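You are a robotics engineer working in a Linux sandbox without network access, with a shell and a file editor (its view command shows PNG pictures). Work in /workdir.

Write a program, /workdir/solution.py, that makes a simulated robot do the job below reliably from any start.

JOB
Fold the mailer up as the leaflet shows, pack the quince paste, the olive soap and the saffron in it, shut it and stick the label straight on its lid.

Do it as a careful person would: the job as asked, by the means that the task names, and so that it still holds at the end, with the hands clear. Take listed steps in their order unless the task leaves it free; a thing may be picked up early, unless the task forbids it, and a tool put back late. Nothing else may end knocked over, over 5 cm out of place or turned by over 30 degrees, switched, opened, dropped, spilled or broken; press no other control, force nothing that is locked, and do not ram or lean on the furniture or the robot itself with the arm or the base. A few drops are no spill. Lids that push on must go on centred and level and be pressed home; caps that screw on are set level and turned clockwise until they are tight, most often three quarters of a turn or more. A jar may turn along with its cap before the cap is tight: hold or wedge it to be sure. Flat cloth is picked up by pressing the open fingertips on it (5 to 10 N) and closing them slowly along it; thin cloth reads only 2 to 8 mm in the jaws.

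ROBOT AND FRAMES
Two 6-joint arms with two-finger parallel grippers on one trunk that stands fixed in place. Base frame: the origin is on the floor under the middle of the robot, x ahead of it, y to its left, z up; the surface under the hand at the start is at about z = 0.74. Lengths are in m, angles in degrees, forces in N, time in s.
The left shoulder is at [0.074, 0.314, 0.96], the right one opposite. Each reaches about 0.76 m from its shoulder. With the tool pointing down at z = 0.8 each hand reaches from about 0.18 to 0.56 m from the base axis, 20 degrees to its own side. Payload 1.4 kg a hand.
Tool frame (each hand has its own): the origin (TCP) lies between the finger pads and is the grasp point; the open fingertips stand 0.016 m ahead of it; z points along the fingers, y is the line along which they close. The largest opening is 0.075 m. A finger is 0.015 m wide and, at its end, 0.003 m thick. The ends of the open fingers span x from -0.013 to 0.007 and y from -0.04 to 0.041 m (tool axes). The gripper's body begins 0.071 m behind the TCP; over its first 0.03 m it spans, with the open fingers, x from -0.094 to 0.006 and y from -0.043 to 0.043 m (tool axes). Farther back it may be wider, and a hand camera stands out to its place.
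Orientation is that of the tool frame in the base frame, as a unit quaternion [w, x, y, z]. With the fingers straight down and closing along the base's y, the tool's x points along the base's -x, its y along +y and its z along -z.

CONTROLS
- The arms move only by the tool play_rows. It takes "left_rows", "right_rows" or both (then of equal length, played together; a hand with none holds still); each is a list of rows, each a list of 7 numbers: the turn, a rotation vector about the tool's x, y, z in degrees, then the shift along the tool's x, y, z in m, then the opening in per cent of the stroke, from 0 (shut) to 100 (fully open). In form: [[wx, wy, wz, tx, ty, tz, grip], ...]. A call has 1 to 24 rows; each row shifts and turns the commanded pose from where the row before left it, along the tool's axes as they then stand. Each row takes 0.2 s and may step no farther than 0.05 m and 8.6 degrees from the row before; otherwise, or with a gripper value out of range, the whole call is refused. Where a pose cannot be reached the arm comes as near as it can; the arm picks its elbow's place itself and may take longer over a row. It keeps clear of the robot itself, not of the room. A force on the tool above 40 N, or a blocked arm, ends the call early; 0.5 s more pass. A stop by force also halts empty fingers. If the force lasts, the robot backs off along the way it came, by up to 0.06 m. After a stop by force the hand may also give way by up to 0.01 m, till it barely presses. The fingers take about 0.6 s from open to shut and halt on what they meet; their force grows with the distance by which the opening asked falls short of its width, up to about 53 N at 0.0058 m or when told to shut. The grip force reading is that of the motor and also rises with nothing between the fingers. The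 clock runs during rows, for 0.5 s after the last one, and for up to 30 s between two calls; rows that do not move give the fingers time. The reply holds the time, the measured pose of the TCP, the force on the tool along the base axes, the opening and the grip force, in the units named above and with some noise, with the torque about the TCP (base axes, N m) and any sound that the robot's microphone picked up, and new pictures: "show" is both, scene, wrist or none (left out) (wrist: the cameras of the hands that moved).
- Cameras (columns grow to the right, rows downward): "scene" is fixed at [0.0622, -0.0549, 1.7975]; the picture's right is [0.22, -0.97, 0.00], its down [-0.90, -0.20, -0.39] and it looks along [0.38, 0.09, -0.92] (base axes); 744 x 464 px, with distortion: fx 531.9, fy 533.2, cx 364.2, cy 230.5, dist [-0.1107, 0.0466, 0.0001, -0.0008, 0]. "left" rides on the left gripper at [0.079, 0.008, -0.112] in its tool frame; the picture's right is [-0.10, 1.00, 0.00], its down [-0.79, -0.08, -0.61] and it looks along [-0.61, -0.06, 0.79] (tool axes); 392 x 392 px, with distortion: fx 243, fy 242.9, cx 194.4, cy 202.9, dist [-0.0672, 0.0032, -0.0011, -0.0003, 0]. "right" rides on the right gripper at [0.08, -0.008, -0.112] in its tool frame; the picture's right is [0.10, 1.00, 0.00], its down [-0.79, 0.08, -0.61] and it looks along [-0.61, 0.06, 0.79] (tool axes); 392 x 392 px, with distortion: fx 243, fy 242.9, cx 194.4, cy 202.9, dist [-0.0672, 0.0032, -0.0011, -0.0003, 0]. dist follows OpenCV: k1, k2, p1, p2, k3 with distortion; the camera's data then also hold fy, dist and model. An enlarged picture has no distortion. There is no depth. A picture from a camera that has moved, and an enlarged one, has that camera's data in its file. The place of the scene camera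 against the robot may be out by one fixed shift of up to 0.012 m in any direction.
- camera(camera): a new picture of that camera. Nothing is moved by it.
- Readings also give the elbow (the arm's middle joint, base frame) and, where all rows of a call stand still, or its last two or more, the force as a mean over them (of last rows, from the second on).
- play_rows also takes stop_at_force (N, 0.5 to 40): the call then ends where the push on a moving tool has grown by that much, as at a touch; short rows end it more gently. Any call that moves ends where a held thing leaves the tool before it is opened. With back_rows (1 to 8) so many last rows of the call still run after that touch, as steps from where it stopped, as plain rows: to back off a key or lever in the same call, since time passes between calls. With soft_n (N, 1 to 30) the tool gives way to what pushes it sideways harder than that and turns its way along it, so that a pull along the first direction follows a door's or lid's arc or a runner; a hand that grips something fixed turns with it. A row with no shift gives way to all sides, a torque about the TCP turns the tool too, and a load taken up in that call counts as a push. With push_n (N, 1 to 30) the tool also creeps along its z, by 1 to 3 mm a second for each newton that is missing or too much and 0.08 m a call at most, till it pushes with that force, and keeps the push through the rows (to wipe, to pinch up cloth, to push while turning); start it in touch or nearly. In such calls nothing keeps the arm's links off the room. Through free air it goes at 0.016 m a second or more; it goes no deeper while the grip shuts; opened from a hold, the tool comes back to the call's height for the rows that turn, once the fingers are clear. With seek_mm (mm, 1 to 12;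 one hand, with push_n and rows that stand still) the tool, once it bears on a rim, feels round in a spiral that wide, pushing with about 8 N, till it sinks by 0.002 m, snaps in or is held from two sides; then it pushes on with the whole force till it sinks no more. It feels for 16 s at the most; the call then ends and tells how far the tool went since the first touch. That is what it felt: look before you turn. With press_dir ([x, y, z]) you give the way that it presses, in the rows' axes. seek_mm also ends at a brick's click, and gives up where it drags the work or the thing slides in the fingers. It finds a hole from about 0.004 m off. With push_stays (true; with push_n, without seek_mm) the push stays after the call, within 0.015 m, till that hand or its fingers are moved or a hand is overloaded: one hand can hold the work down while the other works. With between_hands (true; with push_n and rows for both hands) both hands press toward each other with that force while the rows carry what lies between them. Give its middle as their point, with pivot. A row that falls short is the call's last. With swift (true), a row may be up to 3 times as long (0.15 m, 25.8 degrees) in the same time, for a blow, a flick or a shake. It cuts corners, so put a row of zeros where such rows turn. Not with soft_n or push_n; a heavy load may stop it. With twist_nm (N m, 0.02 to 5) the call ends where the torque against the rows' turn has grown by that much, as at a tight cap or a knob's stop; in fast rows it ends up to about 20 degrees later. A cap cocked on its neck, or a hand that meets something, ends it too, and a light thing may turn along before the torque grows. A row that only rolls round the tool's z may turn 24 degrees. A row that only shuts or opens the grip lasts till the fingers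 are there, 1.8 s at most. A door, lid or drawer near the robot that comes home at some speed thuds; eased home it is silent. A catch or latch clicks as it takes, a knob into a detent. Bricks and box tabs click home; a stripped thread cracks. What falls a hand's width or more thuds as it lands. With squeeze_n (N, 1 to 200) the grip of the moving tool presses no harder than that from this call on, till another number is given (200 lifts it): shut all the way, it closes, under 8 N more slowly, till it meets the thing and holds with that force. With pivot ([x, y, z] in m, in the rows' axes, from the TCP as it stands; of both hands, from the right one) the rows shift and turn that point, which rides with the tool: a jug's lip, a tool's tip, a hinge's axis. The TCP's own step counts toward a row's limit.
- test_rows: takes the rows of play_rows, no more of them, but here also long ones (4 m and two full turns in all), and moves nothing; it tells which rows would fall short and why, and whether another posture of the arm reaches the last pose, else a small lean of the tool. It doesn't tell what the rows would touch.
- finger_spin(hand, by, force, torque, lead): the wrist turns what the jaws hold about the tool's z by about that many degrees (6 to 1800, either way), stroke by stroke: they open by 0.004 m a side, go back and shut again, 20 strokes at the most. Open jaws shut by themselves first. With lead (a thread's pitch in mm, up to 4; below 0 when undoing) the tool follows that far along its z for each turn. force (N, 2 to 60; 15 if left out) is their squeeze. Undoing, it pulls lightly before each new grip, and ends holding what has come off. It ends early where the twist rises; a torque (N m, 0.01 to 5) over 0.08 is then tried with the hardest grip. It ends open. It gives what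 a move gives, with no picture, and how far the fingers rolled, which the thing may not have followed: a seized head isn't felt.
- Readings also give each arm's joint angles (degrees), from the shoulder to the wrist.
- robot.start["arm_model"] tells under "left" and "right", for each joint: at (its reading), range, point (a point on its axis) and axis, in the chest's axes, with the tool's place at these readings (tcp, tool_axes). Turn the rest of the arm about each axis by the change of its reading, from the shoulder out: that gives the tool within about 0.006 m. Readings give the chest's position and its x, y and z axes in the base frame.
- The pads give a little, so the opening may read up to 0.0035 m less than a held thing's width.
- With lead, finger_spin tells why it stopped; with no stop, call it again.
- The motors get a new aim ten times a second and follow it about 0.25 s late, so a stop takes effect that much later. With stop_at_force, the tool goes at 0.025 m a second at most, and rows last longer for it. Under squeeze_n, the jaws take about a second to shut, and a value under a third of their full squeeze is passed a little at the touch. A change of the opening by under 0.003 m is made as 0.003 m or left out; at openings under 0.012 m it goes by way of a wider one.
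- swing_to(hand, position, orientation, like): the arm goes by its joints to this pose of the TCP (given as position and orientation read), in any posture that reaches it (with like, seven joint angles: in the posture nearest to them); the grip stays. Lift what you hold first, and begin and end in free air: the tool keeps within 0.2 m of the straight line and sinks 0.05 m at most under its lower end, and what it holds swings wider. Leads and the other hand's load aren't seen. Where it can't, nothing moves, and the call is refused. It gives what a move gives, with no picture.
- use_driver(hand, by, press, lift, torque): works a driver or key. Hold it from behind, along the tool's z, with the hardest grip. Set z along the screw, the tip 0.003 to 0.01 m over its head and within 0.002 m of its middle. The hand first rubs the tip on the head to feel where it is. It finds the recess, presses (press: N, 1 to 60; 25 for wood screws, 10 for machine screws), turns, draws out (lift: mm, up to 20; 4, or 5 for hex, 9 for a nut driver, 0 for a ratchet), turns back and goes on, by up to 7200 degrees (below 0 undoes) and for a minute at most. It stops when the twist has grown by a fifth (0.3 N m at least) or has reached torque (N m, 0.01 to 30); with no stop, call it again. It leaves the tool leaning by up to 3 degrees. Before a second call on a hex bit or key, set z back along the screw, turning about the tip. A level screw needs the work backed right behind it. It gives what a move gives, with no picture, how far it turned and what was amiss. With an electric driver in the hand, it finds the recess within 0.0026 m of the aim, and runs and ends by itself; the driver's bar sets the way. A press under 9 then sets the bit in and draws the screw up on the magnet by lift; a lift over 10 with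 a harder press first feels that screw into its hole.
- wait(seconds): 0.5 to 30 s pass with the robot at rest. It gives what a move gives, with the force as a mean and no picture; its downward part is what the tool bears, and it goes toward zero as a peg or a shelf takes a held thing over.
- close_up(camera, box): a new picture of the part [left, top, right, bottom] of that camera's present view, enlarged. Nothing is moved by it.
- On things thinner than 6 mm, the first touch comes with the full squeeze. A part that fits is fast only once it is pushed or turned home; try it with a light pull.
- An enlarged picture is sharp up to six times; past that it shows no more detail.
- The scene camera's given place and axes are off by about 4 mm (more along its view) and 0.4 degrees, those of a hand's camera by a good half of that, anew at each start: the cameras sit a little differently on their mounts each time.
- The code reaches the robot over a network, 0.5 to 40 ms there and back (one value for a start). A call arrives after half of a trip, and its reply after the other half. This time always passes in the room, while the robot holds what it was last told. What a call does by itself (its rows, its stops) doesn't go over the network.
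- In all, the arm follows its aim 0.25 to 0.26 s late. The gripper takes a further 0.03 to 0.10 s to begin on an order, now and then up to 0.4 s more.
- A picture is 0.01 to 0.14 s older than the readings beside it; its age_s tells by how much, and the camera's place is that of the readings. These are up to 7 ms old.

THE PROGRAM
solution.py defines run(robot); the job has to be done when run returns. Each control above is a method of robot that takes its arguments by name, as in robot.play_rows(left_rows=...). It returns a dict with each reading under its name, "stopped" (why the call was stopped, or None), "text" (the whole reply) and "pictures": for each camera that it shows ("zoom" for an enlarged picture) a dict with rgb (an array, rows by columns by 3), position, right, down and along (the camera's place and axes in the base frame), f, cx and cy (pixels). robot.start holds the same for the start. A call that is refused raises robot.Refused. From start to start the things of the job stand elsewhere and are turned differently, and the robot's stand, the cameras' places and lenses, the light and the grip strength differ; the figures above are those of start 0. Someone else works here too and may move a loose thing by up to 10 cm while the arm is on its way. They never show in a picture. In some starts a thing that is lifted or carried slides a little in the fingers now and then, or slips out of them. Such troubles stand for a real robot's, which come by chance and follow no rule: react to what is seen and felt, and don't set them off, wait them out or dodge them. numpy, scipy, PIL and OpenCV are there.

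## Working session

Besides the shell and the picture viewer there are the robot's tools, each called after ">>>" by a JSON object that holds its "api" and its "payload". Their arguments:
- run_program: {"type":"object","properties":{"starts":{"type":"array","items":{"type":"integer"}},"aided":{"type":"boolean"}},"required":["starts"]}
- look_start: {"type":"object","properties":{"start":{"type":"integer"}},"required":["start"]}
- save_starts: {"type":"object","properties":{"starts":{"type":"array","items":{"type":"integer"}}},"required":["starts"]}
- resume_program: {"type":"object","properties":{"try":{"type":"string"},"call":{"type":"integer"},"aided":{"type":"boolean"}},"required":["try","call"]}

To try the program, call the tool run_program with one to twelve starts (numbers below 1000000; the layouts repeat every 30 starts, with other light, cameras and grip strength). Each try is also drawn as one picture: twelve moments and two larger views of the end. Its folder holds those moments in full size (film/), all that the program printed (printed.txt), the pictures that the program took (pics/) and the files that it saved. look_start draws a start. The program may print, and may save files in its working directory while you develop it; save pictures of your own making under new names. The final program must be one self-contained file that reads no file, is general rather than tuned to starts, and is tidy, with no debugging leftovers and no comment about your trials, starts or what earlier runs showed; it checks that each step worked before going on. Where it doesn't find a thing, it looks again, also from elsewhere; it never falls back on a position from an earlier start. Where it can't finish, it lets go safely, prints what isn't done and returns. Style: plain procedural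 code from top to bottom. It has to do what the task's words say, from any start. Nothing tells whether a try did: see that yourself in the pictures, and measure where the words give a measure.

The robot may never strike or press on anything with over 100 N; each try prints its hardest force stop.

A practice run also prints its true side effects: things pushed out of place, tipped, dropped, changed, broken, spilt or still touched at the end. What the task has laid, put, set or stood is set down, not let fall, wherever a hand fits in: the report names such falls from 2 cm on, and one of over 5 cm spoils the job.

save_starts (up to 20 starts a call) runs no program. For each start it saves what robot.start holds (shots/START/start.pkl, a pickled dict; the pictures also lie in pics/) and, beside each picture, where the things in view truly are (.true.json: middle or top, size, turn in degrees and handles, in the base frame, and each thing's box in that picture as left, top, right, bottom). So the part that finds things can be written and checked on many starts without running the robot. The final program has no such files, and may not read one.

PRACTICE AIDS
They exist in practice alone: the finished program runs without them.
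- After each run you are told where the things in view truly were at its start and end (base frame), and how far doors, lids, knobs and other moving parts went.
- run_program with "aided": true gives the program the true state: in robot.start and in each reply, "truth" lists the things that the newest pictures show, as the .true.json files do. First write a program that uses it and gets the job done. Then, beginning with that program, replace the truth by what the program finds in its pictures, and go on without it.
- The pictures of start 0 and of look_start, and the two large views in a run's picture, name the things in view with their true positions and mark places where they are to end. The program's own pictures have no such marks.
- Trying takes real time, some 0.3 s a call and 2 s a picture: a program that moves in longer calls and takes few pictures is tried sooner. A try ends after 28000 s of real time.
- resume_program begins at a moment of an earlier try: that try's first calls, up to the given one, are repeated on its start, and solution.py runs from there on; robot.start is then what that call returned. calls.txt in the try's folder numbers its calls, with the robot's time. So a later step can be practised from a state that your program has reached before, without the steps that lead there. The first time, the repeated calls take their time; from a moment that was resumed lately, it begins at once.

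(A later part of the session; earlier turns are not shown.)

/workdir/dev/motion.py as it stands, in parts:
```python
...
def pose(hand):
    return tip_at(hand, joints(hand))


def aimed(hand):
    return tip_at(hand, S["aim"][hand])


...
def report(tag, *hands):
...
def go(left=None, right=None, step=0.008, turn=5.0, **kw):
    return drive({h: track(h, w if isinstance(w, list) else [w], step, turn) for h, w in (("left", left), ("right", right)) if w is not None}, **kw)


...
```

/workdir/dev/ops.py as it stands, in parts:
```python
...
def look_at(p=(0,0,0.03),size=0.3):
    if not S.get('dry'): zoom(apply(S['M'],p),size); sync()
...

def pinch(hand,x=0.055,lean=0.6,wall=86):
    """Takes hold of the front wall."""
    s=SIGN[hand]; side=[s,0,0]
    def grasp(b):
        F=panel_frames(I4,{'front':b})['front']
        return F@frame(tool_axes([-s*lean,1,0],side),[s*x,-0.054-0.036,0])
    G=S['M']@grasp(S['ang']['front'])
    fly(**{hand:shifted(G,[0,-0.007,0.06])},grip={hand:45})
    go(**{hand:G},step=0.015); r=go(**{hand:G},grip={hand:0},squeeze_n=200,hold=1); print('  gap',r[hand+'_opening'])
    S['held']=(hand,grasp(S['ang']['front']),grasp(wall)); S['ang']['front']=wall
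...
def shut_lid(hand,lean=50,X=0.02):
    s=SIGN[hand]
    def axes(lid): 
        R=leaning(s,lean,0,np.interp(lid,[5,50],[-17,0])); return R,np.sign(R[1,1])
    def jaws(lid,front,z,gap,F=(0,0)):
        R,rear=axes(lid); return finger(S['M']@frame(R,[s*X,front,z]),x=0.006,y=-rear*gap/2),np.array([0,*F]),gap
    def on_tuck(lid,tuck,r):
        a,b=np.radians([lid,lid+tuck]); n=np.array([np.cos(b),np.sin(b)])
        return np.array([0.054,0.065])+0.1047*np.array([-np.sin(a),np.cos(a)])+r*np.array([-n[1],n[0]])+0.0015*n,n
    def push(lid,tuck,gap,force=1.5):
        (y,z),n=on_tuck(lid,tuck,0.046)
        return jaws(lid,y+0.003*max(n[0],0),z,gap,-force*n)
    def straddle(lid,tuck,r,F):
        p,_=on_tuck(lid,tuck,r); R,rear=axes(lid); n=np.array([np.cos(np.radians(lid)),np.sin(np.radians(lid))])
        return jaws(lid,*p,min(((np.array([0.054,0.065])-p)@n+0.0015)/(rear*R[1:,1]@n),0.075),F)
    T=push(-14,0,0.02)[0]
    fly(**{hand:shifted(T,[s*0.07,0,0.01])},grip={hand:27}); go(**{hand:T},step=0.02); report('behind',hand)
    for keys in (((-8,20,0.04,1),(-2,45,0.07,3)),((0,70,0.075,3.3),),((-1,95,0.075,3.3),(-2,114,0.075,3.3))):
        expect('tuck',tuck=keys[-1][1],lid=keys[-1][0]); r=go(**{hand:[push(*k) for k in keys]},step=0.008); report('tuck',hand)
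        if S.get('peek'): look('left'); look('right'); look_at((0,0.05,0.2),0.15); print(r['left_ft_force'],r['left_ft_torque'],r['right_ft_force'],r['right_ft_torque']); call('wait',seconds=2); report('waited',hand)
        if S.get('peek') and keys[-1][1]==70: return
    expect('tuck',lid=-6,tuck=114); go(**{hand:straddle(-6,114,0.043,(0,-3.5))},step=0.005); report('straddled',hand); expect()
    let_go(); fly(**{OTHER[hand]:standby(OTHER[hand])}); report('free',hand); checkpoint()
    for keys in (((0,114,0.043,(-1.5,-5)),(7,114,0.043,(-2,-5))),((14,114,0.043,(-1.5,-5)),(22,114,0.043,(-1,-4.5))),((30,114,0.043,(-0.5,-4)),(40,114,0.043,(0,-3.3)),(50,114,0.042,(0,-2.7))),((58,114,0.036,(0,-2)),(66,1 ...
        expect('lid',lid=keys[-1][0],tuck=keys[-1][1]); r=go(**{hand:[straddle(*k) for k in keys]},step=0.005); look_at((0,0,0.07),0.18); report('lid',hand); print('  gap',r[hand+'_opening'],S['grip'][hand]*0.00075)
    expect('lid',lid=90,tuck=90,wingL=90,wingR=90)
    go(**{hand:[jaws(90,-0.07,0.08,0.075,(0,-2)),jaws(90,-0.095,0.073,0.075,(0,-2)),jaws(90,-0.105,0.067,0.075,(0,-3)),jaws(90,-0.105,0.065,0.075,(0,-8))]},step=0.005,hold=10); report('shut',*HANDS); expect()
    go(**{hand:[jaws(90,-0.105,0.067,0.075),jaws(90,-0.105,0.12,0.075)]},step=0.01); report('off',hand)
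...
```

```bash
cd /workdir && cat dev/view.py dev/dry.py dev/d.py dev/exp.py dev/last.py dev/replay.py dev/th.py dev/tools.py; cat solution.py
```

```text
"""Offline clearance check and drawing of planned poses."""
from motion import *
from scipy.spatial import ConvexHull, cKDTree
import pickle
from PIL import Image

def _box(x0,x1,y0,y1,z0,z1): return np.array([(x,y,z) for x in (x0,x1) for y in (y0,y1) for z in (z0,z1)])
def _cyl(a,b,r,n=10):
    a,b=np.array(a,float),np.array(b,float); d=unit(b-a); u=unit(np.cross(d,[0.3,0.5,0.81])); v=np.cross(d,u)
    return np.array([p+r*(np.cos(t)*u+np.sin(t)*v) for p in (a,b) for t in np.arange(n)*2*np.pi/n])
def hand_parts(gap):
    out={}
    for s in (1,-1):
        lv=lambda z,x0,t,t0=0:[(x,s*(gap/2+y),z) for x in (x0,0.006) for y in (t0,t)]
        out[f'tip{s}']=np.array(lv(0,-0.008,0.003)+lv(-0.03,-0.028,0.007))
        out[f'fin{s}']=np.array(lv(-0.03,-0.028,0.007)+lv(-0.055,-0.052,0.017,0.002))
        out[f'root{s}']=np.array(lv(-0.055,-0.052,0.017,0.002)+lv(-0.073,-0.092,0.024,0.004)+lv(-0.087,-0.092,0.024,0.004))
    out['body']=_box(-0.094,0.006,-0.043,0.043,-0.108,-0.083)
    out['motor']=_cyl((-0.044,0,-0.108),(-0.044,0,-0.16),0.032)
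    out['stick']=_cyl((-0.01,0,-0.14),(0.08,0,-0.14),0.009)
    out['cam']=_box(0.066,0.104,-0.022,0.022,-0.152,-0.116)
    return out
def arm_parts(hand,q,gap=0):
    T,p,a=chain(hand,q); T=T@TIP
    out={k:apply(T,v) for k,v in hand_parts(gap).items()}
    if S.get('load',{}).get(hand) is not None: out['load']=apply(T,S['load'][hand])
    z=T[:3,2]; c=apply(T,[-0.044,0,-0.1823]); u=unit(p[4]-c)
    out['yoke']=np.vstack([_cyl(c-0.03*u,c+0.04*u,0.025),_cyl(c+0.015*z,c+0.035*z,0.031)])
    out['wrist']=np.vstack([_cyl(p[3]-0.04*a[3],p[3]+0.04*a[3],0.031),_cyl(p[4],p[4]+0.025*u,0.029)])
    out['nose']=_cyl(p[4],p[4]+0.06*u,0.030)
    out['fore']=_cyl(p[2],p[3],0.036); out['upper']=_cyl(p[1],p[2],0.04)
    return out
def surface(v,step=0.006):
    h=ConvexHull(v); pts=[]
    for t in v[h.simplices]:
        n=int(max(np.linalg.norm(t-np.roll(t,1,0),axis=1))/step)+1
        i,j=np.triu_indices(n+1); a,b=i/n,(n-j)/n
        pts.append(t[0]+np.outer(a,t[1]-t[0])+np.outer(b,t[2]-t[0]))
    return np.vstack(pts)
def card_pts(M,ang,step=0.004):
    F=panel_frames(M,ang); out={}
    for k,p in PANELS.items():
        poly=np.array(p[3],np.float32); lo,hi=poly.min(0),poly.max(0)
        g=[(x,y,0) for x in np.linspace(lo[0],hi[0],int((hi[0]-lo[0])/step)+2) for y in np.linspace(lo[1],hi[1],int((hi[1]-lo[1])/step)+2) if cv2.pointPolygonTest(poly,(x,y),True)>=-5e-4]
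        out[k]=g
    return {k:apply(F[k],g) for k,g in out.items()}
_flat=None
def cards(M,ang):
    global _flat
    if _flat is None: _flat=card_pts(np.eye(4),{})
    F=panel_frames(M,ang)
    return {k:apply(F[k],g) for k,g in _flat.items()}
def sdist(v,pts):
    e=ConvexHull(v).equations
    return (pts@e[:,:3].T+e[:,3]).max(1).min()
def clear(qs,M,ang,gaps={},limit=0.008,extra={}):
    """Near misses (mm) of the hands with card, table, robot plate and each other."""
    C=cards(M,ang); out=[]; parts={h:arm_parts(h,q,gaps.get(h,0)) for h,q in qs.items()}
    for h,P in parts.items():
        for n,v in P.items():
            if n[:3]!='tip' and v[:,2].min()-TABLE<limit and n[:3] not in('fin','roo'): out.append((h[0],n,'table',v[:,2].min()-TABLE))
            for k,g in {**C,**extra}.items():
                if np.linalg.norm(g.mean(0)-v.mean(0))>0.45: continue
                d=sdist(v,g)-0.0015
                if d<(0.015 if k=='feeder' else limit if n[:3] not in('tip','fin') else -0.002): out.append((h[0],n,k,d))
            if n!='upper':
                s=surface(v,0.02); d=np.maximum(s[:,0]-0.157,np.abs(s[:,2]-0.87)-0.025).min()
                if d<0.02: out.append((h[0],n,'plate',d))
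    if len(parts)==2:
        best=(1,)
        for n,v in parts['left'].items():
            for m,w in parts['right'].items():
                if np.linalg.norm(w.mean(0)-v.mean(0))<0.3:
                    d=sdist(v,surface(w,0.012))
                    if d<best[0]: best=(d,n,m)
        if best[0]<0.035: out.append(('ARMS',best[1],best[2],best[0]))
    return ' '.join(f'{a}.{b}/{c}:{d*1000:.0f}' for a,b,c,d in out)
def draw(qs,M,ang,gaps={},size=420,span=0.62,views=((0,90),(0,0),(90,0),(35,35))):
    F=panel_frames(M,ang); Mi=np.linalg.inv(M); faces=[]
    for k,p in PANELS.items(): faces.append((apply(Mi@F[k],[(*x,0) for x in p[3]]),(200,160,110)))
    for h,q in qs.items():
        for n,v in arm_parts(h,q,gaps.get(h,0)).items():
            if n=='upper': continue
            v=apply(Mi,v)
            for t in v[ConvexHull(v).simplices]: faces.append((t,(90,120,230) if h=='left' else (230,90,90)))
    ims=[]
    for az,el in views:
        R=rot([1,0,0],el-90)@rot(UP,-az); im=np.full((size,size,3),255,np.uint8)
        for f,c in sorted(faces,key=lambda f:(f[0]@R.T)[:,2].mean()):
            g=(f-[0,0.02,0.08])@R.T; n=np.cross(g[1]-g[0],g[2]-g[0]); sh=0.55+0.45*abs(unit(n+1e-12)@unit([0.3,0.4,0.86]))
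            px=np.round(np.c_[g[:,0],-g[:,1]]/span*size+size/2).astype(np.int32)
            cv2.fillPoly(im,[px],tuple(int(x*sh) for x in c))
            if c[0]==200: cv2.polylines(im,[px],True,(0,0,0))
        ims.append(im)
    return np.hstack(ims)
def offline(x=0.42,y=0.10,yaw=-90):
    st=pickle.load(open('/workdir/shots/28/start.pkl','rb')); arm_setup(st)
    S['M']=frame(rot(UP,yaw),[x,y,0.7415])
def Q(h,T):
    q,m=best_joints(h,T)
    if m>1e-3 or q[2]<22: print('  !! unreachable',h,round(m,3),q.round())
    return q
"""python3 dev/dry.py x y yaw [function ...]: runs steps of dev/ops.py without a robot and prints near misses."""
import sys; sys.path.insert(0,'/workdir/dev')
from view import *
import types, re
FEED=np.load('/workdir/dev/feeders.npy')
def setup(x,y,yaw,ang={}):
    st=pickle.load(open('/workdir/shots/28/start.pkl','rb'))
    begin(types.SimpleNamespace(start=st)); S['M']=frame(rot(UP,yaw),[x,y,0.7415]); S['ang']=dict(ang); S['rows']=0; S['pics']=[]
    for h,s in (('left',1),('right',-1)): S['aim'][h]=best_joints(h,frame(tool_axes(-UP,[-1,0,0]),[0.28,0.36*s,0.97]))[0]
    def dry(paths,n):
        worst={}; S['rows']+=n+2.5; moving=S.get('moving',())
        for k in sorted(set(range(0,n,3))|{n-1}):
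            for h,p in paths.items():
                S['aim'][h],S['push'][h],*g=p[min(k,len(p)-1)]
                if g: S['grip'][h]=g[0]
            if moving and k<n-1: 
                ang=dict(S['ang'])
            else: ang={**S['ang'],**S.get('goal',{})}
            for w in '' if S.get('carrying') else clear(S['aim'],S['M'],ang,{h:S['grip'][h]*0.00075 for h in HANDS},limit=0.004,extra={'feeder':FEED}).split():
                a,d=w.split(':')
                if moving and k<n-1 and a.split('/')[1] in moving: continue
                worst[a]=min(worst.get(a,99),int(d))
        lim=[f'{h[0]}:{np.array([q for q,*_ in p])[:,j].min():.0f}..{np.array([q for q,*_ in p])[:,j].max():.0f}(J{j})' for h,p in paths.items() for j in range(6) if any(q[j]<S['arm'][h]['range'][j][0]+(28 if j==2 else 8) or q[j]>S['arm'][h]['range'][j][1]-8 for q,*_ in p)]
        if worst or lim: print(f'   [{n} rows]',' '.join(f'{a}:{d}' for a,d in worst.items()),*lim)
        return S['reply']
    S['dry']=dry
def snap():
    S['pics'].append(draw(S['aim'],S['M'],{**S['ang'],**S.get('goal',{})},{h:S['grip'][h]*0.00075 for h in HANDS}))
    Image.fromarray(np.vstack(S['pics'])).save('/tmp/z.png')
"""python3 dev/d.py 'list of (x,y,yaw)' 'angles' 'code' [all]: dry run with a short summary of near misses."""
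import sys; sys.path.insert(0,'/workdir/dev')
from dry import *
from ops import *
import io,contextlib
BOX=dict(front=87,back=91,tuck=20,lid=-12,**{k+n:v for n in 'LR' for k,v in dict(fear=90,bear=90,outer=90,top=80,inner=100).items()})
for x,y,yaw,*arg in eval(sys.argv[1]):
  setup(x,y,yaw,eval(sys.argv[2])); f=io.StringIO(); err=''
  try:
    with contextlib.redirect_stdout(f): exec(sys.argv[3])
  except ValueError as e: err=str(e)
  L=f.getvalue().splitlines(); W={}
  for i,l in enumerate(L):
    if 'rows]' in l:
      tag=next((m for m in L[i:] if m.startswith('--')),'')[3:]
      for w in l.split(']')[1].split():
        if ('tip' in w or 'fin' in w) and len(sys.argv)<5: continue
        a,d=w.split(':')
        if '(J' in d: W[(w,tag)]=0
        else: W[(a,tag)]=min(W.get((a,tag),99),int(d))
  print('==',x,y,yaw,arg,f"{S['rows']*0.2:.0f}s",' '.join(f'{a}@{t}:{d}' for (a,t),d in W.items()),err)
"""python3 dev/exp.py RUN N 'code': writes an experiment into solution.py; its prints go to log.txt."""
import sys,textwrap
run,n,code=sys.argv[1:4]
start=f"restore(robot,'{run}',{n})" if run!='-' else "begin(robot)"
open('/workdir/solution.py','w').write(f'''import sys,traceback
sys.path.insert(0,'/workdir/dev')
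from ops import *
from vision import *
def run(robot):
    out=sys.stdout; sys.stdout=open('log.txt','w',buffering=1); np.set_printoptions(precision=1,suppress=True)
    {start}
    try:
{textwrap.indent(code,'        ')}
    except Exception: print(traceback.format_exc()[-700:])
    finally: dump(); sys.stdout=out
''')
"""python3 dev/last.py [i j k ...]: prints the last run's log and tiles those of its zoom pictures."""
import sys,glob; sys.path.insert(0,'/workdir/dev')
from tools import *
d=sorted(glob.glob('/workdir/runs/*'))[-1]; print(d); print(open(d+'/log.txt').read())
f=sorted(glob.glob(d+'/pics/*.png')); print(len(f),'pics')
if sys.argv[1:]:
    f=[f[int(i)] for i in sys.argv[1:] if -len(f)<=int(i)<len(f)]; sheet(f,2,labels=[x[-12:] for x in f],scale=0.75)
"""replay.py RUN CKRUN CKN [first last]: near misses at the measured poses of a run"""
import sys; sys.path.insert(0,'/workdir/dev')
from view import *
S.update(pickle.load(open(f'/workdir/runs/{sys.argv[2]}/S{sys.argv[3]}.pkl','rb'))); ang=dict(S['ang'])
for e in pickle.load(open(f'/workdir/runs/{sys.argv[1]}/log.pkl','rb')):
    S['truth']=e['truth']; m,a=true_state(); ang.update(a)
    if not m or (sys.argv[4:] and not int(sys.argv[4])<=e['n']<=int(sys.argv[5])): continue
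    M=S['gauge']@frame(rot(UP,m['yaw']),[*m['centre'][:2],0.7415]); out=[]
    for h in HANDS:
        Mh=frame(np.eye(3),-S['errors'][h][6:9])@M
        out+=[w for w in clear({h:e['q'][h]},Mh,ang,e['gap'],limit=0.012).split() if 'tip' not in w and 'plate' not in w]
    if out: print(e['n'],*out)
import json,glob
def things(k):
    T={}
    for f in glob.glob(f'/workdir/shots/{k}/pics/*.true.json'):
        t=json.load(open(f)); t=t if isinstance(t,list) else t['things']; T.update({a['name']:a for a in t})
    return T
import json, numpy as np, cv2
from PIL import Image
def load(path):
    p=json.load(open(path.replace('.png','')+'.json'))
    for k in ('position','right','down','along','dist'):
        if k in p: p[k]=np.array(p[k],float)
    p['rgb']=np.array(Image.open(path.replace('.png','')+'.png').convert('RGB'))
    return p
def sheet(ims,cols,out='/tmp/z.png',scale=1.0,labels=None):
    ims=[np.array(Image.open(i).convert('RGB')) if isinstance(i,str) else i for i in ims]
    if scale!=1: ims=[cv2.resize(i,None,fx=scale,fy=scale,interpolation=cv2.INTER_AREA if scale<1 else cv2.INTER_CUBIC) for i in ims]
    h=max(i.shape[0] for i in ims); w=max(i.shape[1] for i in ims)
    rows=-(-len(ims)//cols)
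    W=np.zeros((h*rows,w*cols,3),np.uint8)
    for j,i in enumerate(ims):
        if i.ndim==2: i=np.dstack([i]*3)
        y,x=(j//cols)*h,(j%cols)*w
        W[y:y+i.shape[0],x:x+i.shape[1]]=i
        if labels: cv2.putText(W,str(labels[j]),(x+4,y+16),0,0.55,(0,255,255),2 if w>500 else 1)
    Image.fromarray(W).save(out)
import sys,traceback
sys.path.insert(0,'/workdir/dev')
from ops import *
from vision import *
def run(robot):
    out=sys.stdout; sys.stdout=open('log.txt','w',buffering=1); np.set_printoptions(precision=1,suppress=True)
    restore(robot,'060_start10',324)
    try:

        S['peek']=1; shut_lid('left',50)
    except Exception: print(traceback.format_exc()[-700:])
    finally: dump(); sys.stdout=out
```

```bash
cd /workdir && cat dev/vision.py dev/plan.py
```

```text
from motion import *
from scipy.optimize import least_squares

OUTLINE, OUTWARD = flat_outline()


def small_move(x):
    return frame(Rotation.from_rotvec(x[:3]).as_matrix(), x[3:6])


def lying(x, y, yaw):
    return frame(rot(UP, yaw), [x, y, TABLE + CARD / 2])


def yaw_of(T):
    return np.degrees(np.arctan2(T[1, 0], T[0, 0]))


def camera_frame(pic):
    return frame(Rotation.from_matrix(np.column_stack([pic["right"], pic["down"], pic["along"]])).as_matrix(), pic["position"])


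def placed(pic, C):
    return {**pic, "right": C[:3, 0], "down": C[:3, 1], "along": C[:3, 2], "position": C[:3, 3]}


def snapshot(camera, box=None):
    """A new picture, with its camera put where the calibration says it stood."""
    if box is None:
        pic = call("camera", camera=camera)["pictures"][camera]
    else:
        pic = call("close_up", camera=camera, box=[float(v) for v in box])["pictures"]["zoom"]
    shot = {k: np.array(v) if isinstance(v, (list, tuple)) else v for k, v in pic.items()}
    shot.update(camera=camera, given=camera_frame(shot), log=np.log(cv2.GaussianBlur(np.float32(shot["rgb"]), (0, 0), 0.7) + 4))
    if camera in HANDS:
        shot["read"] = read_joints(camera)
        shot["mount"] = np.linalg.inv(read_pose(S["reply"], camera) @ TIP) @ shot["given"]
        shot = placed(shot, pose(camera) @ shot["mount"] @ small_move(S["errors"][camera][9:]))
    else:
        shot = placed(shot, S["errors"]["scene"] @ shot["given"])
    S.setdefault("shots", []).append(({k: v for k, v in shot.items() if k != "log"}, S.get("truth"), {h: joints(h) for h in HANDS}, S["n"], S.get("M"), dict(S["grip"])))
    return shot


def scene_of(points, margin=0.02):
    """An enlarged scene picture that just holds these points."""
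    whole = S["scene"]
    px = project(whole, points)
    size = np.array(whole["rgb"].shape[1::-1], float)
    middle = (px.min(0) + px.max(0)) / 2
    half = size / 2 * np.clip(((np.ptp(px, axis=0) + 2 * margin * whole["f"]) / size).max(), 1 / 6, 1)
    middle = np.clip(middle, half, size - half)
    return snapshot("scene", np.r_[middle - half, middle + half])


def sample(image, px):
    px = np.asarray(px, np.float32)
    flat = px.reshape(-1, px.shape[-2], 2)
    out = cv2.remap(image, flat[..., 0], flat[..., 1], cv2.INTER_LINEAR, borderValue=(np.nan,) * 3)
    return out.reshape(px.shape[:-1] + image.shape[2:])


def from_above(pic, centre, half, z, cell):
    """Log colours of the plane z on a grid whose columns run along x and rows along y."""
    ticks = np.arange(-half, half + cell / 2, cell)
    x, y = np.meshgrid(centre[0] + ticks, centre[1] + ticks)
    grid = np.stack([x, y, 0 * x + z], -1)
    ahead = (grid - pic["position"]) @ pic["along"] > 0.02
    return np.where(ahead[..., None], sample(pic["log"], project(pic, grid)), np.nan), grid


def warmth(log):
    return log[..., 0] - log[..., 2]


def blank_mask(yaw, half, cell):
    n = round(half / cell)
    mask = np.zeros((2 * n + 1, 2 * n + 1), np.uint8)
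    for panel in PANELS.values():
        poly = np.array(panel[3]) @ rot(UP, yaw)[:2, :2].T / cell + n
        cv2.fillPoly(mask, [np.int32(np.round(poly * 16))], 1, shift=4)
    return mask


def match_blank(pic, centre, reach, yaws, cell=0.004):
    """The best place of the flat blank within reach of centre, its score, and the warmth of card and table."""
    log, grid = from_above(pic, centre, 0.32 + reach, TABLE + CARD, cell)
    warm = warmth(log)
    lit = np.isfinite(warm) & (np.nan_to_num(log[..., 0]) > np.nanpercentile(log[..., 0], 75) - 1.0)
    counts, edges = np.histogram(warm[lit], np.arange(-0.5, 2.5, 0.02))
    counts = cv2.GaussianBlur(np.float32(counts)[None], (0, 0), 2)[0]
    peaks = [edges[i] + 0.01 for i in range(1, len(counts) - 1) if counts[i] == counts[max(i - 5, 0):i + 6].max() > 0.04 * counts.max()]
    best = (-1.0, None, None)
    for card in peaks:
        like = np.where(lit, np.exp(-((warm - card) / 0.13) ** 2), 0)
        table = np.where(lit, np.clip((warm - card - 0.12) / 0.12, 0, 1), 0)
        if table.sum() < 0.1 * lit.sum():
            continue
        for yaw in yaws:
            inside = blank_mask(yaw, 0.32, cell)
            ring = cv2.dilate(inside, np.ones((13, 13), np.uint8)) - inside
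            score = cv2.matchTemplate(np.float32(like - table), np.float32(inside) - ring, cv2.TM_CCORR) / (inside.sum() + ring.sum())
            row, col = np.unravel_index(score.argmax(), score.shape)
            if score.max() > best[0]:
                n = inside.shape[0] // 2
                best = (score.max(), lying(*grid[row + n, col + n, :2], yaw), card)
    return best


def outline_edges(pic, M, card, span):
    """Where the blank's cut edge shows within span pixels of its place: points, pixel normals and pixels."""
    px = project(pic, apply(M, OUTLINE))
    along = project(pic, apply(M, OUTLINE + 0.001 * np.cross(UP, OUTWARD))) - px
    normal = along[:, ::-1] * [-1, 1] / (np.linalg.norm(along, axis=1)[:, None] + 1e-9)
    steps = np.arange(-span - 2, span + 2.01, 0.5)
    log = sample(pic["log"], px[:, None] + steps[None, :, None] * normal[:, None])
    warm, lit = warmth(log), log[..., 0] > np.percentile(pic["log"][..., 0], 75) - 1.0
    like = np.exp(-((warm - card) / 0.16) ** 2) * lit
    score = np.nan_to_num(np.clip(like[:, :-6] - like[:, 6:], 0, 1) * (warm[:, 6:] > warm[:, :-6]) * lit[:, 6:])
    weight = score ** 4 * (np.abs(np.arange(score.shape[1]) - score.argmax(1)[:, None]) < 5)
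    shift = weight @ steps[3:-3] / (weight.sum(1) + 1e-9)
    seen = (score.max(1) > 0.4) & ((apply(M, OUTLINE) - pic["position"]) @ pic["along"] > 0.05)
    return OUTLINE[seen], normal[seen], (px + shift[:, None] * normal)[seen]


def misfit(pic, M, edges):
    points, normal, px = edges
    return ((project(pic, apply(M, points)) - px) * normal).sum(1)


def fit_blank(pic, M, card, spans, tilt):
    """The blank's pose refined on its outline; tilt is how far the camera's attitude may be out (rad)."""
    x, prior = np.zeros(6), np.array([tilt, tilt, 0.2, 0.05, 0.05, 0.2 * tilt])
    for span in spans:
        edges = outline_edges(pic, M @ small_move(x), card, span)
        if len(edges[0]) < 40:
            return M, 0.0
        x = least_squares(lambda x: np.r_[misfit(pic, M @ small_move(x), edges), x / prior], x,
                          loss="cauchy", f_scale=max(span / 6, 0.6), x_scale=prior).x
    close = np.abs(misfit(pic, M @ small_move(x), edges)) < 1.2
    shown = sample(pic["log"], project(pic, apply(M @ small_move(x), OUTLINE))[None])[0, :, 0] > np.percentile(pic["log"][..., 0], 75) - 0.8
    return (M @ small_move(x), close.sum() / max(shown.sum(), 80))


FINGERTIPS = np.array([(0.006, 0.0393, -0.0003), (0.006, -0.0393, -0.0003)])
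ARM_PRIOR = np.r_[[3.0] * 6, [0.015] * 3, [0.004] * 3, 0.0015, 0.0015, 0.0025]


def fingertip_pixels(pictures, expected):
    """The open fingers' ends in a hand's pictures, where they alone stay dark."""
    grey = np.percentile([p["rgb"][..., 0] for p in pictures], 75, axis=0).astype(np.float32)
    found = []
    for u, v in expected:
        patch = cv2.resize(cv2.getRectSubPix(grey, (41, 41), (float(u), float(v) + 6)), None, fx=4, fy=4)
        dark, light = np.percentile(patch, [5, 70])
        _, parts = cv2.connectedComponents(np.uint8(patch < (dark + light) / 2))
        rows, cols = np.nonzero(parts == np.bincount(parts[-1], minlength=2)[1:].argmax() + 1)
        if light < 1.8 * dark or not len(rows) or rows.min() == 0:
            return None
        found.append((u + (cols[rows < rows.min() + 12].mean() - 81.5) / 4, v + 6 + (rows.min() - 81.5) / 4))
    return np.array(found)


def calibrate(hand, sightings):
    """Fits the arm's joint zeros, its base's shift and its camera's mount to the blank's sightings."""
    first = sightings[0][0]
    tips = fingertip_pixels([s[0] for s in sightings], project(placed(first, first["mount"]), FINGERTIPS))
    flexed = [pic["read"] + FLEX * torques(hand, pic["read"], weight=1.0) for pic, _, _ in sightings]

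    def residuals(x):
        out = [x / ARM_PRIOR]
        for q, (pic, seen, M) in zip(flexed, sightings):
            C = frame(np.eye(3), x[6:9]) @ chain(hand, q + x[:6])[0] @ TIP @ pic["mount"] @ small_move(x[9:])
            D = np.linalg.inv(M) @ C @ np.linalg.inv(camera_frame(pic)) @ seen
            out += [D[:3, 3] / 0.001, rotvec(D[:3, :3]) / 0.25]
        if tips is not None:
            out.append(np.ravel(project(placed(first, first["mount"] @ small_move(x[9:])), FINGERTIPS) - tips) / 0.7)
        return np.concatenate(out)
    fit = least_squares(residuals, S["errors"][hand], x_scale=ARM_PRIOR)
    S["aim"][hand] = S["aim"][hand] + fit.x[:6] - S["errors"][hand][:6]
    S["errors"][hand] = fit.x
    return np.abs(fit.fun[15:15 + 6 * len(sightings)]).reshape(-1, 6).max(1)


def parked(hand):
    s = 1 if hand == "left" else -1
    return frame(tool_axes([0.1, 0.15 * s, -1], [-1, -s, 0]), [0.22, 0.48 * s, 0.97])


def viewing(hand, target, lean, roll):
    """Tip pose from which the hand's camera sees the target; lean is outward and inward of the arm's line."""
    s = 1 if hand == "left" else -1
    out = np.r_[target[:2] - [0.06, 0.3 * s], 0]
    far = max(0.0, 2.6 * (np.linalg.norm(out) - 0.42))
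    R = tool_axes((lean[0] + far) * unit(out) - lean[1] * s * np.cross(UP, unit(out)) - UP, rot(UP, -s * roll) @ -out)
    return frame(R, target - R @ (np.array([0.08, 0, -0.128]) + 0.39 * np.array([-0.4, 0, 0.92])))


VIEWS = [((0.1, 0.0), 0), ((0.35, 0.4), 60), ((0.45, 0.0), -70), ((0.1, 0.5), 15), ((0.5, -0.1), 75), ((0.3, 0.3), -40)]


def sight(hand, views):
    sightings = S["sightings"][hand]
    for lean, roll in views:
        T = viewing(hand, apply(S["M"], [0, 0.03, 0]), lean, roll)
        if best_joints(hand, T)[1] > 1e-3: print('no view', hand, lean, roll); continue
        fly(**{hand: T}, grip={hand: 100}, hold=1)
        pic = snapshot(hand)
        score, M, card = match_blank(pic, S["M"][:2, 3], 0.06 if len(sightings) < 2 else 0.02, yaw_of(S["M"]) + np.arange(-9, 10, 3))
        seen, share = fit_blank(pic, M, card, (24, 16, 10, 6, 3, 3), 0.08) if M is not None else (None, 0)
        print(round(share, 2), end=' ')
        if share > 0.6:
            sightings.append(({k: v for k, v in pic.items() if k != "log"}, seen, S["M"]))
            worst = calibrate(hand, sightings)
            if worst.max() > 5:
                print('dropped', worst)
                sightings.pop(worst.argmax())
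                worst = calibrate(hand, sightings)
    e = S["errors"][hand]
    print(hand, worst, e[:6], e[6:9] * 1000, np.degrees(e[9:12]), e[12:] * 1000)
    fly(**{hand: parked(hand)})


def survey():
    S["scene"] = {k: np.array(v) if isinstance(v, (list, tuple)) else v for k, v in S["scene"].items()}
    fly(left=parked("left"), right=parked("right"), hold=1)
    pic = scene_of(np.array([(x, y, TABLE) for x in (0.15, 0.78) for y in (-0.3, 0.45)]), 0)
    score, M, card = match_blank(pic, (0.43, 0.08), 0.2, range(0, 360, 6))
    pic = scene_of(apply(M, OUTLINE))
    seen, share = fit_blank(pic, M, card, (16, 8, 4, 3), 0.01)
    S["M"] = lying(*seen[:2, 3], yaw_of(seen))
    S["errors"]["scene"] = S["M"] @ np.linalg.inv(seen)
    S["card"] = card
    S["sightings"] = {h: [] for h in HANDS}
    np.set_printoptions(precision=1, suppress=True, linewidth=200)
    print("M", round(score, 2), round(share, 2), S["M"][:3, 3] * 1000, round(yaw_of(S["M"]), 1), "seen z", round(seen[2, 3] * 1000, 1))
    m, _ = true_state()
    if m: S["gauge"] = S["M"] @ np.linalg.inv(lying(*m["centre"][:2], m["yaw"]))
    for hand in HANDS:
        sight(hand, VIEWS[:3])


def refind():
    pic = scene_of(apply(S["M"], OUTLINE), 0.04)
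    score, M, card = match_blank(pic, S["M"][:2, 3], 0.04, yaw_of(S["M"]) + np.arange(-12, 13, 3))
    seen, share = fit_blank(pic, M, card, (16, 8, 4, 3), 0.002)
    S["M"] = lying(*seen[:2, 3], yaw_of(seen))
    m, _ = true_state()
    print("refound", round(share, 2), S["M"][:2, 3] * 1000, round(yaw_of(S["M"]), 1), m and (S["gauge"] @ lying(*m["centre"][:2], m["yaw"]))[:2, 3] * 1000, m and m["yaw"])
"""Offline search for hand orientations with the most clearance."""
import sys; sys.path.insert(0,'/workdir/dev')
from dry import *
from ops import *
_H={}
def hulls(gap):
    k=round(gap,3)
    if k not in _H: _H[k]={n:(v,np.unique(ConvexHull(v).equations.round(6),axis=0)) for n,v in hand_parts(gap).items()}
    return _H[k]
def cloud(ang,skip=(),M=None,step=2):
    C=cards(S['M'] if M is None else M,{**S['ang'],**ang})
    return np.vstack([g[::step] for k,g in C.items() if k not in skip]+[FEED])
def arm_cloud(hand,T,gap=0):
    q,m=best_joints(hand,T); assert m<1e-3,('holder unreachable',m)
    return np.vstack([surface(v,0.025) for n,v in arm_parts(hand,q,gap).items() if n!='upper'])
def seg(p,a,b):
    t=np.clip((p-a)@(b-a)/((b-a)@(b-a)),0,1); return np.linalg.norm(p-a-t[:,None]*(b-a),axis=1).min()
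def hand_clear(T,pts,gap=0,tips=0.012):
    p=(pts-T[:3,3])@T[:3,:3]; p=p[(p[:,2]<0.03)&(np.abs(p[:,:2]).max(1)<0.16)]; best=(0.06,'')
    for n,(v,e) in hulls(gap).items():
        bonus=tips if n[:3]=='tip' else tips/2 if n[:3]=='fin' else 0
        if len(p): best=min(best,((p@e[:,:3].T+e[:,3]).max(1).min()+bonus,n))
        if n[:3]!='tip': best=min(best,((v@T[2,:3]).min()+T[2,3]-TABLE-0.003+bonus,n+'/table'))
    return best
def rate(hand,T,pts,other=None,gap=0,q0=None):
    c=hand_clear(T,pts,gap)
    if c[0]<-0.01: return c[0],c[1],None
    if other is not None:
        d=hand_clear(T,other,gap,0); c=min(c,(d[0]-0.012,d[1]+'/arm'))
    if c[0]<-0.01: return c[0],c[1],None
    q,m=tip_joints(hand,T,q0) if q0 is not None else best_joints(hand,T)
    if m>1e-3 and q0 is not None: q,m=best_joints(hand,T)
    if m>1e-3: return -1,'reach',None
    lo,hi=S['arm'][hand]['range'].T; lo=lo.copy(); lo[2]=24
    room=np.minimum(q-lo,hi-q); c=min(c,((room.min()-4)*0.003,f'J{room.argmin()}'))
    _,p,_=chain(hand,q)
    for n,a,b in (('wrist',p[3],p[4]+(p[5]-p[4])*0.3),('fore',p[2],p[3])):
        c=min(c,(seg(pts,a,b)-0.042,n),(min(a[2],b[2])-0.045-TABLE,n+'/table'))
        if other is not None: c=min(c,(seg(other,a,b)-0.042-0.015,n+'/arm'))
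    x=np.vstack([apply(T,v) for v,_ in hulls(gap).values()]); c=min(c,(np.maximum(x[:,0]-0.157,np.abs(x[:,2]-0.87)-0.025).min()-0.015,'plate'))
    return c[0],c[1],q
def orient(lx,ly,az):
    """lean of the hand's body towards +X and +Y (deg), camera azimuth (mailer frame)"""
    return tool_axes([-np.tan(np.radians(lx)),-np.tan(np.radians(ly)),-1],rot(UP,az)@[1,0,0])
def search(hand,make,pts,other=None,gap=0,lx=range(0,61,10),ly=range(-50,21,10),az=range(0,360,30),top=6,tag=''):
    out=[]; q0=None
    for c in az:
        for a in lx:
            for b in ly:
                T=make(orient(a,b,c))
                if T is None: continue
                d,why,q=rate(hand,T,pts,other,gap,q0)
                if q is not None: q0=q
                out.append((d,a,b,c,why))
    out.sort(reverse=True); seen=set(); s=''
    for d,a,b,c,why in out:
        if c not in seen and d>0 and len(seen)<top: seen.add(c); s+=f' ({a},{b},{c}){d*1000:.0f}{why}'
    print(tag,s); return {o[1:4]:o[0] for o in out}
def holder_pose(hand,x=0.055,lean=0.6,wall=88):
    s=SIGN[hand]; F=panel_frames(I4,{'front':wall})['front']
    return S['M']@F@frame(tool_axes([-s*lean,1,0],[s,0,0]),[s*x,-0.054-0.036,0])
```

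View /workdir/start0/pics/000_scene.png

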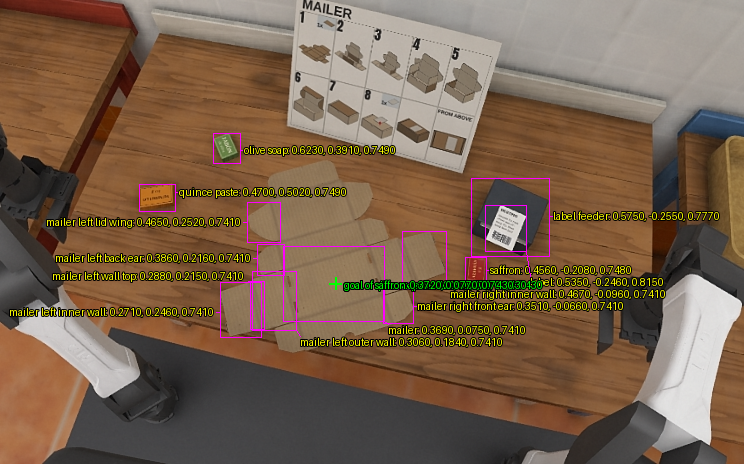

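```bash
cd /workdir && python3 - <<'E'
import re
s=open('dev/ops.py').read()
s=s.replace("def pinch(hand,x=0.055,lean=0.6,wall=86):","def pinch(hand,x=0.055,lean=0.6,wall=86,height=0.036):").replace("[s*x,-0.054-0.036,0])","[s*x,-0.054-height,0])")
open('dev/ops.py','w').write(s)
E
python3 dev/d.py "[(0.40,0.10,-92),(0.41,0.10,-92),(0.41,0.12,-96)]" "BOX" "
pinch('right',0.045,0.6,88); wing('left'); let_go(); fly(right=standby('right'))
S['ang']['wingL']=100
pinch('left',0.04,1.1,88,0.045); wing('right'); S['ang']['wingR']=100; shut_lid('right')"
```

```text
== 0.4 0.1 -92 [] 6s  ('UNREACHABLE fly', 'left', np.float64(0.10647724205581734), array([ -10.,   69.,   23.,   88.,   44., -107.]))
== 0.41 0.1 -92 [] 6s  ('UNREACHABLE fly', 'left', np.float64(0.1200770936519815), array([ -10.,   68.,   23.,   88.,   43., -105.]))
== 0.41 0.12 -96 [] 6s  ('UNREACHABLE fly', 'left', np.float64(0.07308367276973948), array([ -11.,   78.,    6.,   88.,   45., -111.]))
```

```bash
cd /workdir && python3 dev/d.py "[(0.40,0.10,-92,0.41,0.07,-78,0.41,0.10,-98),(0.40,0.10,-92,0.41,0.08,-80,0.41,0.11,-98),(0.40,0.10,-92,0.41,0.08,-80,0.41,0.12,-100)]" "BOX" "
pinch('right',0.045,0.6,88); move(lying(*arg[:3])); wing('left'); let_go(); fly(right=standby('right'))
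S['ang']['wingL']=100
pinch('left',0.04,1.1,88,0.045); move(lying(*arg[3:])); wing('right'); S['ang']['wingR']=100; shut_lid('right')"
```

```text
== 0.4 0.1 -92 [0.41, 0.07, -78, 0.41, 0.1, -98] 81s l.root-1/tuck@wingL:-12 l.root1/lid@wingL:-3 l.root1/tuck@wingL:-2 l.body/tuck@wingL:4 l.root1/wingL@wingL:2 l.root-1/tuck@moved:0 r.root1/tuck@wingR:-12 r.root-1/lid@wingR:-3 r.root-1/tuck@wingR:-2 r.body/tuck@wingR:4 r.root-1/wingR@wingR:2 r.root1/tuck@behind:0 
== 0.4 0.1 -92 [0.41, 0.08, -80, 0.41, 0.11, -98] 81s l.root-1/tuck@wingL:-12 l.root1/lid@wingL:-3 l.root1/tuck@wingL:-2 l.body/tuck@wingL:4 l.root1/wingL@wingL:2 l.root-1/tuck@moved:0 r.cam/feeder@wingR:14 r.root1/tuck@wingR:-12 r.root-1/lid@wingR:-3 r.root-1/tuck@wingR:-2 r.body/tuck@wingR:4 r.root-1/wingR@wingR:2 r.root1/tuck@behind:0 
== 0.4 0.1 -92 [0.41, 0.08, -80, 0.41, 0.12, -100] 81s l.root-1/tuck@wingL:-12 l.root1/lid@wingL:-3 l.root1/tuck@wingL:-2 l.body/tuck@wingL:4 l.root1/wingL@wingL:2 l.root-1/tuck@moved:0 r.root1/tuck@wingR:-12 r.root-1/lid@wingR:-3 r.root-1/tuck@wingR:-2 r.body/tuck@wingR:4 r.root-1/wingR@wingR:2 r.root1/tuck@behind:0 
```

```bash
cd /workdir && python3 - <<'E'
s=open('dev/ops.py').read()
L=s.splitlines()
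L=[l for l in L if "S.get('peek')" not in l]
s='\n'.join(L)+'\n'
s=s.replace("""r=go(**{hand:[push(*k) for k in keys]},step=0.008); report('tuck',hand)
""","""r=go(**{hand:[push(*k) for k in keys]},step=0.008); look_at((0,0.03,0.15),0.2); report('tuck',hand)
        if not S.get('dry') and np.linalg.norm(pose(hand)[:3,3]-aimed(hand)[:3,3])>0.016: raise ValueError('stall')
""")
open('dev/ops.py','w').write(s)
E
python3 dev/exp.py 055_start10 289 "
S['ang']['front']=89
look_at(); report('start')
pinch('right',0.045,0.6,88); move(lying(0.41,0.07,-78)); follow(); wing('left'); let_go(); fly(right=standby('right')); look_at(); report('rest')
pinch('left',0.04,1.1,88,0.045); move(lying(0.41,0.10,-98)); follow(); look_at(); wing('right'); look_at(); report('wings'); checkpoint(); shut_lid('right')
"
```

```text
(no output)
```

>>> {"api": "resume_program", "payload": {"try": "055_start10", "call": 289, "aided": true}}

```text
start 10: the program ran to its end; ended at 617 s after 40 calls; force stops 0; side effects: parcel front is still touched; parcel flap is still touched; picture: runs/064_start10/film.png
truly, at the start (base frame, m): mailer middle [0.517, 0.128, 0.741], turned 13.0 degrees; quince paste middle [0.433, 0.536, 0.749], turned 103.0 degrees; mailer inside top [0.516, 0.132, 0.743], turned 13.0 degrees; olive soap middle [0.586, 0.528, 0.749], turned -175.0 degrees; saffron middle [0.407, -0.254, 0.748], turned -112.0 degrees; label middle [0.505, -0.18, 0.815], turned -90.0 degrees; mailer left inner wall middle [0.325, 0.085, 0.741], turned to 0.0 degrees (shut 90.0, open 0.0); mailer left wall top middle [0.359, 0.092, 0.741], turned to 0.0 degrees (shut 90.0, open 0.0); mailer left lid wing middle [0.376, 0.272, 0.741], turned to 0.0 degrees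 (shut 90.0, open 0.0); mailer left front ear middle [0.425, 0.02, 0.741], turned to -0.0 degrees (shut 90.0, open 0.0); mailer left back ear middle [0.387, 0.186, 0.741], turned to 0.0 degrees (shut 90.0, open 0.0); mailer left outer wall middle [0.394, 0.1, 0.741], turned to -0.0 degrees (shut 90.0, open 0.0); mailer lid middle [0.479, 0.295, 0.741], turned to -0.0 degrees (shut 90.0, open 0.0); mailer tuck flap middle [0.462, 0.374, 0.741], turned to -0.0 degrees (shut 90.0, open 0.0); mailer back wall middle [0.498, 0.212, 0.741], turned to -0.0 degrees (shut 90.0, open 0.0); mailer front wall middle [0.536, 0.044, 0.741], turned to 0.0 degrees (shut 90.0, open 0.0)
truly, at the end (base frame, m): mailer middle [0.394, 0.105, 0.742], turned -98.0 degrees; quince paste middle [0.399, 0.1, 0.752], turned -9.0 degrees; mailer inside top [0.398, 0.104, 0.743], turned -98.0 degrees; olive soap middle [0.407, 0.152, 0.752], turned 166.0 degrees; saffron middle [0.384, 0.051, 0.752], turned -9.0 degrees; label middle [0.505, -0.18, 0.815], turned -90.0 degrees; mailer left front ear middle [0.377, 0.198, 0.773], turned to 89.5 degrees (shut 90.0, open 0.0); mailer front wall middle [0.341, 0.112, 0.774], turned to 89.6 degrees (shut 90.0, open 0.0); mailer tuck flap middle [0.408, 0.103, 0.932], turned to 26.1 degrees (shut 90.0, open 0.0); mailer left inner wall middle [0.407, 0.19, 0.776], turned to 98.2 degrees (shut 90.0, open 0.0); mailer left wall top middle [0.407, 0.194, 0.807], turned to 81.1 degrees (shut 90.0, open 0.0); mailer left outer wall middle [0.408, 0.197, 0.774], turned to 89.6 degrees (shut 90.0, open 0.0); mailer lid middle [0.436, 0.098, 0.858], turned to 10.5 degrees (shut 90.0, open 0.0); mailer right lid wing middle [0.402, 0.025, 0.853], turned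 to 99.9 degrees (shut 90.0, open 0.0); mailer left lid wing middle [0.424, 0.179, 0.853], turned to 99.6 degrees (shut 90.0, open 0.0); mailer back wall middle [0.447, 0.097, 0.774], turned to 91.2 degrees (shut 90.0, open 0.0)
truly, parts that move: mailer left inner wall turns from 90 (shut) to 0 (open) degrees: 0 at the start, 0 to 98.3 on the way, 98.2 at the end; mailer left wall top turns from 90 (shut) to 0 (open) degrees: 0 at the start, 0 to 81.1 on the way, 81.1 at the end; mailer left lid wing turns from 90 (shut) to 0 (open) degrees: 0 at the start, 0 to 172 on the way, 99.6 at the end; mailer left front ear turns from 90 (shut) to 0 (open) degrees: -0 at the start, -0 to 89.5 on the way, 89.5 at the end; mailer left back ear turns from 90 (shut) to 0 (open) degrees: 0 at the start, 0 to 89.5 on the way, 89.5 at the end; mailer left outer wall turns from 90 (shut) to 0 (open) degrees: -0 at the start, -0 to 89.7 on the way, 89.6 at the end; mailer lid turns from 90 (shut) to 0 (open) degrees: -0 at the start, -16 to 10.5 on the way, 10.5 at the end; mailer tuck flap turns from 90 (shut) to 0 (open) degrees: -0 at the start, -0 to 26.1 on the way, 26.1 at the end
```

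```bash
cd /workdir && python3 dev/last.py -8 -7 -6 -5 -4 -3 -2 -1 | sed -E 's/(fear|bear|inner|outer|top)[LR]:[0-9]* ?//g'
```

```text
/workdir/runs/064_start10
290 start |M [383, 97, 741] -93 t0 
  gap 0.0021
294 moved |r p[49, -60, 34] e[4, -5, -2] F[0, 2, 11] |M [391, 69, 741] -79 t0 back:90 front:90 
  follow err [2.3 3.5] 0.9
297 wingL |l p[-115, 56, 114] e[3, -4, 1] F[-3, 3, 0] |M [391, 69, 743] -79 t2 front:91 wingL:46
298 wingL |l p[-90, 58, 124] e[2, 2, 1] F[-1, 0, 0] |M [391, 69, 742] -79 t0 front:89 lid:-11 tuck:20 wingL:90
299 wingL |l p[-58, 66, 120] e[3, 3, -1] F[-2, -1, -1] |M [391, 69, 741] -79 t0 front:89 lid:-16 tuck:20 wingL:132
300 wingL |l p[-51, 60, 121] e[-5, 1, -3] F[-3, 3, 1] |M [391, 69, 742] -79 t0 front:89 lid:-12 tuck:10 wingL:172
  gap 0.0075
302 held |l p[-50, 62, 121] e[-5, 1, -3] F[-3, 3, 0] |M [391, 69, 742] -79 t0 back:90 front:89 lid:-12 tuck:10 wingL:172
309 rest |M [388, 68, 741] -79 t0 lid:-14 tuck:19 wingL:100
  gap 0.0026
313 moved |l p[-42, -57, 44] e[-2, -2, -1] F[-1, 4, 14] |M [394, 104, 742] -98 t0 back:90 front:90 lid:-13 wingL:100
  follow err [-0.7  2.7] -0.0
317 wingR |r p[119, 54, 113] e[1, -6, 0] F[2, 3, 0] |M [394, 104, 743] -98 t1 front:91 wingL:100 wingR:46
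318 wingR |r p[93, 62, 126] e[2, 6, 4] F[3, 1, 1] |M [394, 104, 742] -98 t1 back:91 front:90 lid:-7 wingL:100 wingR:77
319 wingR |r p[64, 66, 122] e[3, 3, 1] F[5, -6, 1] |M [394, 104, 742] -98 t0 front:89 lid:-15 tuck:19 wingR:119
320 wingR |r p[57, 64, 121] e[11, 5, -3] F[5, -3, 0] |M [394, 104, 742] -98 t0 front:90 lid:-12 tuck:7 wingR:172
  gap 0.0057
322 held |r p[57, 64, 121] e[11, 5, -3] F[6, -2, 0] |M [394, 104, 742] -98 t0 front:90 lid:-12 tuck:7 wingR:172
325 wings |M [394, 104, 742] -98 t0 back:90 front:90 lid:-13 wingL:100 wingR:100
checkpoint 325
327 behind |r p[22, 106, 212] e[2, -1, 0] F[6, -9, -2] |M [394, 104, 741] -98 t0 back:90 front:90 lid:-13 tuck:17 wingL:100 wingR:100
329 tuck |r p[33, 51, 187] e[6, -13, -10] F[1, -1, -1] |M [394, 105, 742] -98 t0 back:91 front:90 lid:10 tuck:26 wingL:100 wingR:100
Traceback (most recent call last):
  File "solution.py", line 13, in run
    pinch('left',0.04,1.1,88,0.045); move(lying(0.41,0.10,-98)); follow(); look_at(); wing('right'); look_at(); report('wings'); checkpoint(); shut_lid('right')
                                                                                                                                               ~~~~~~~~^^^^^^^^^
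  File "/workdir/dev/ops.py", line 304, in shut_lid
    if not S.get('dry') and np.linalg.norm(pose(hand)[:3,3]-aimed(hand)[:3,3])>0.016: raise ValueError('stall')
                                                                                      ^^^^^^^^^^^^^^^^^^^^^^^^^
ValueError: stall


8 pics
```

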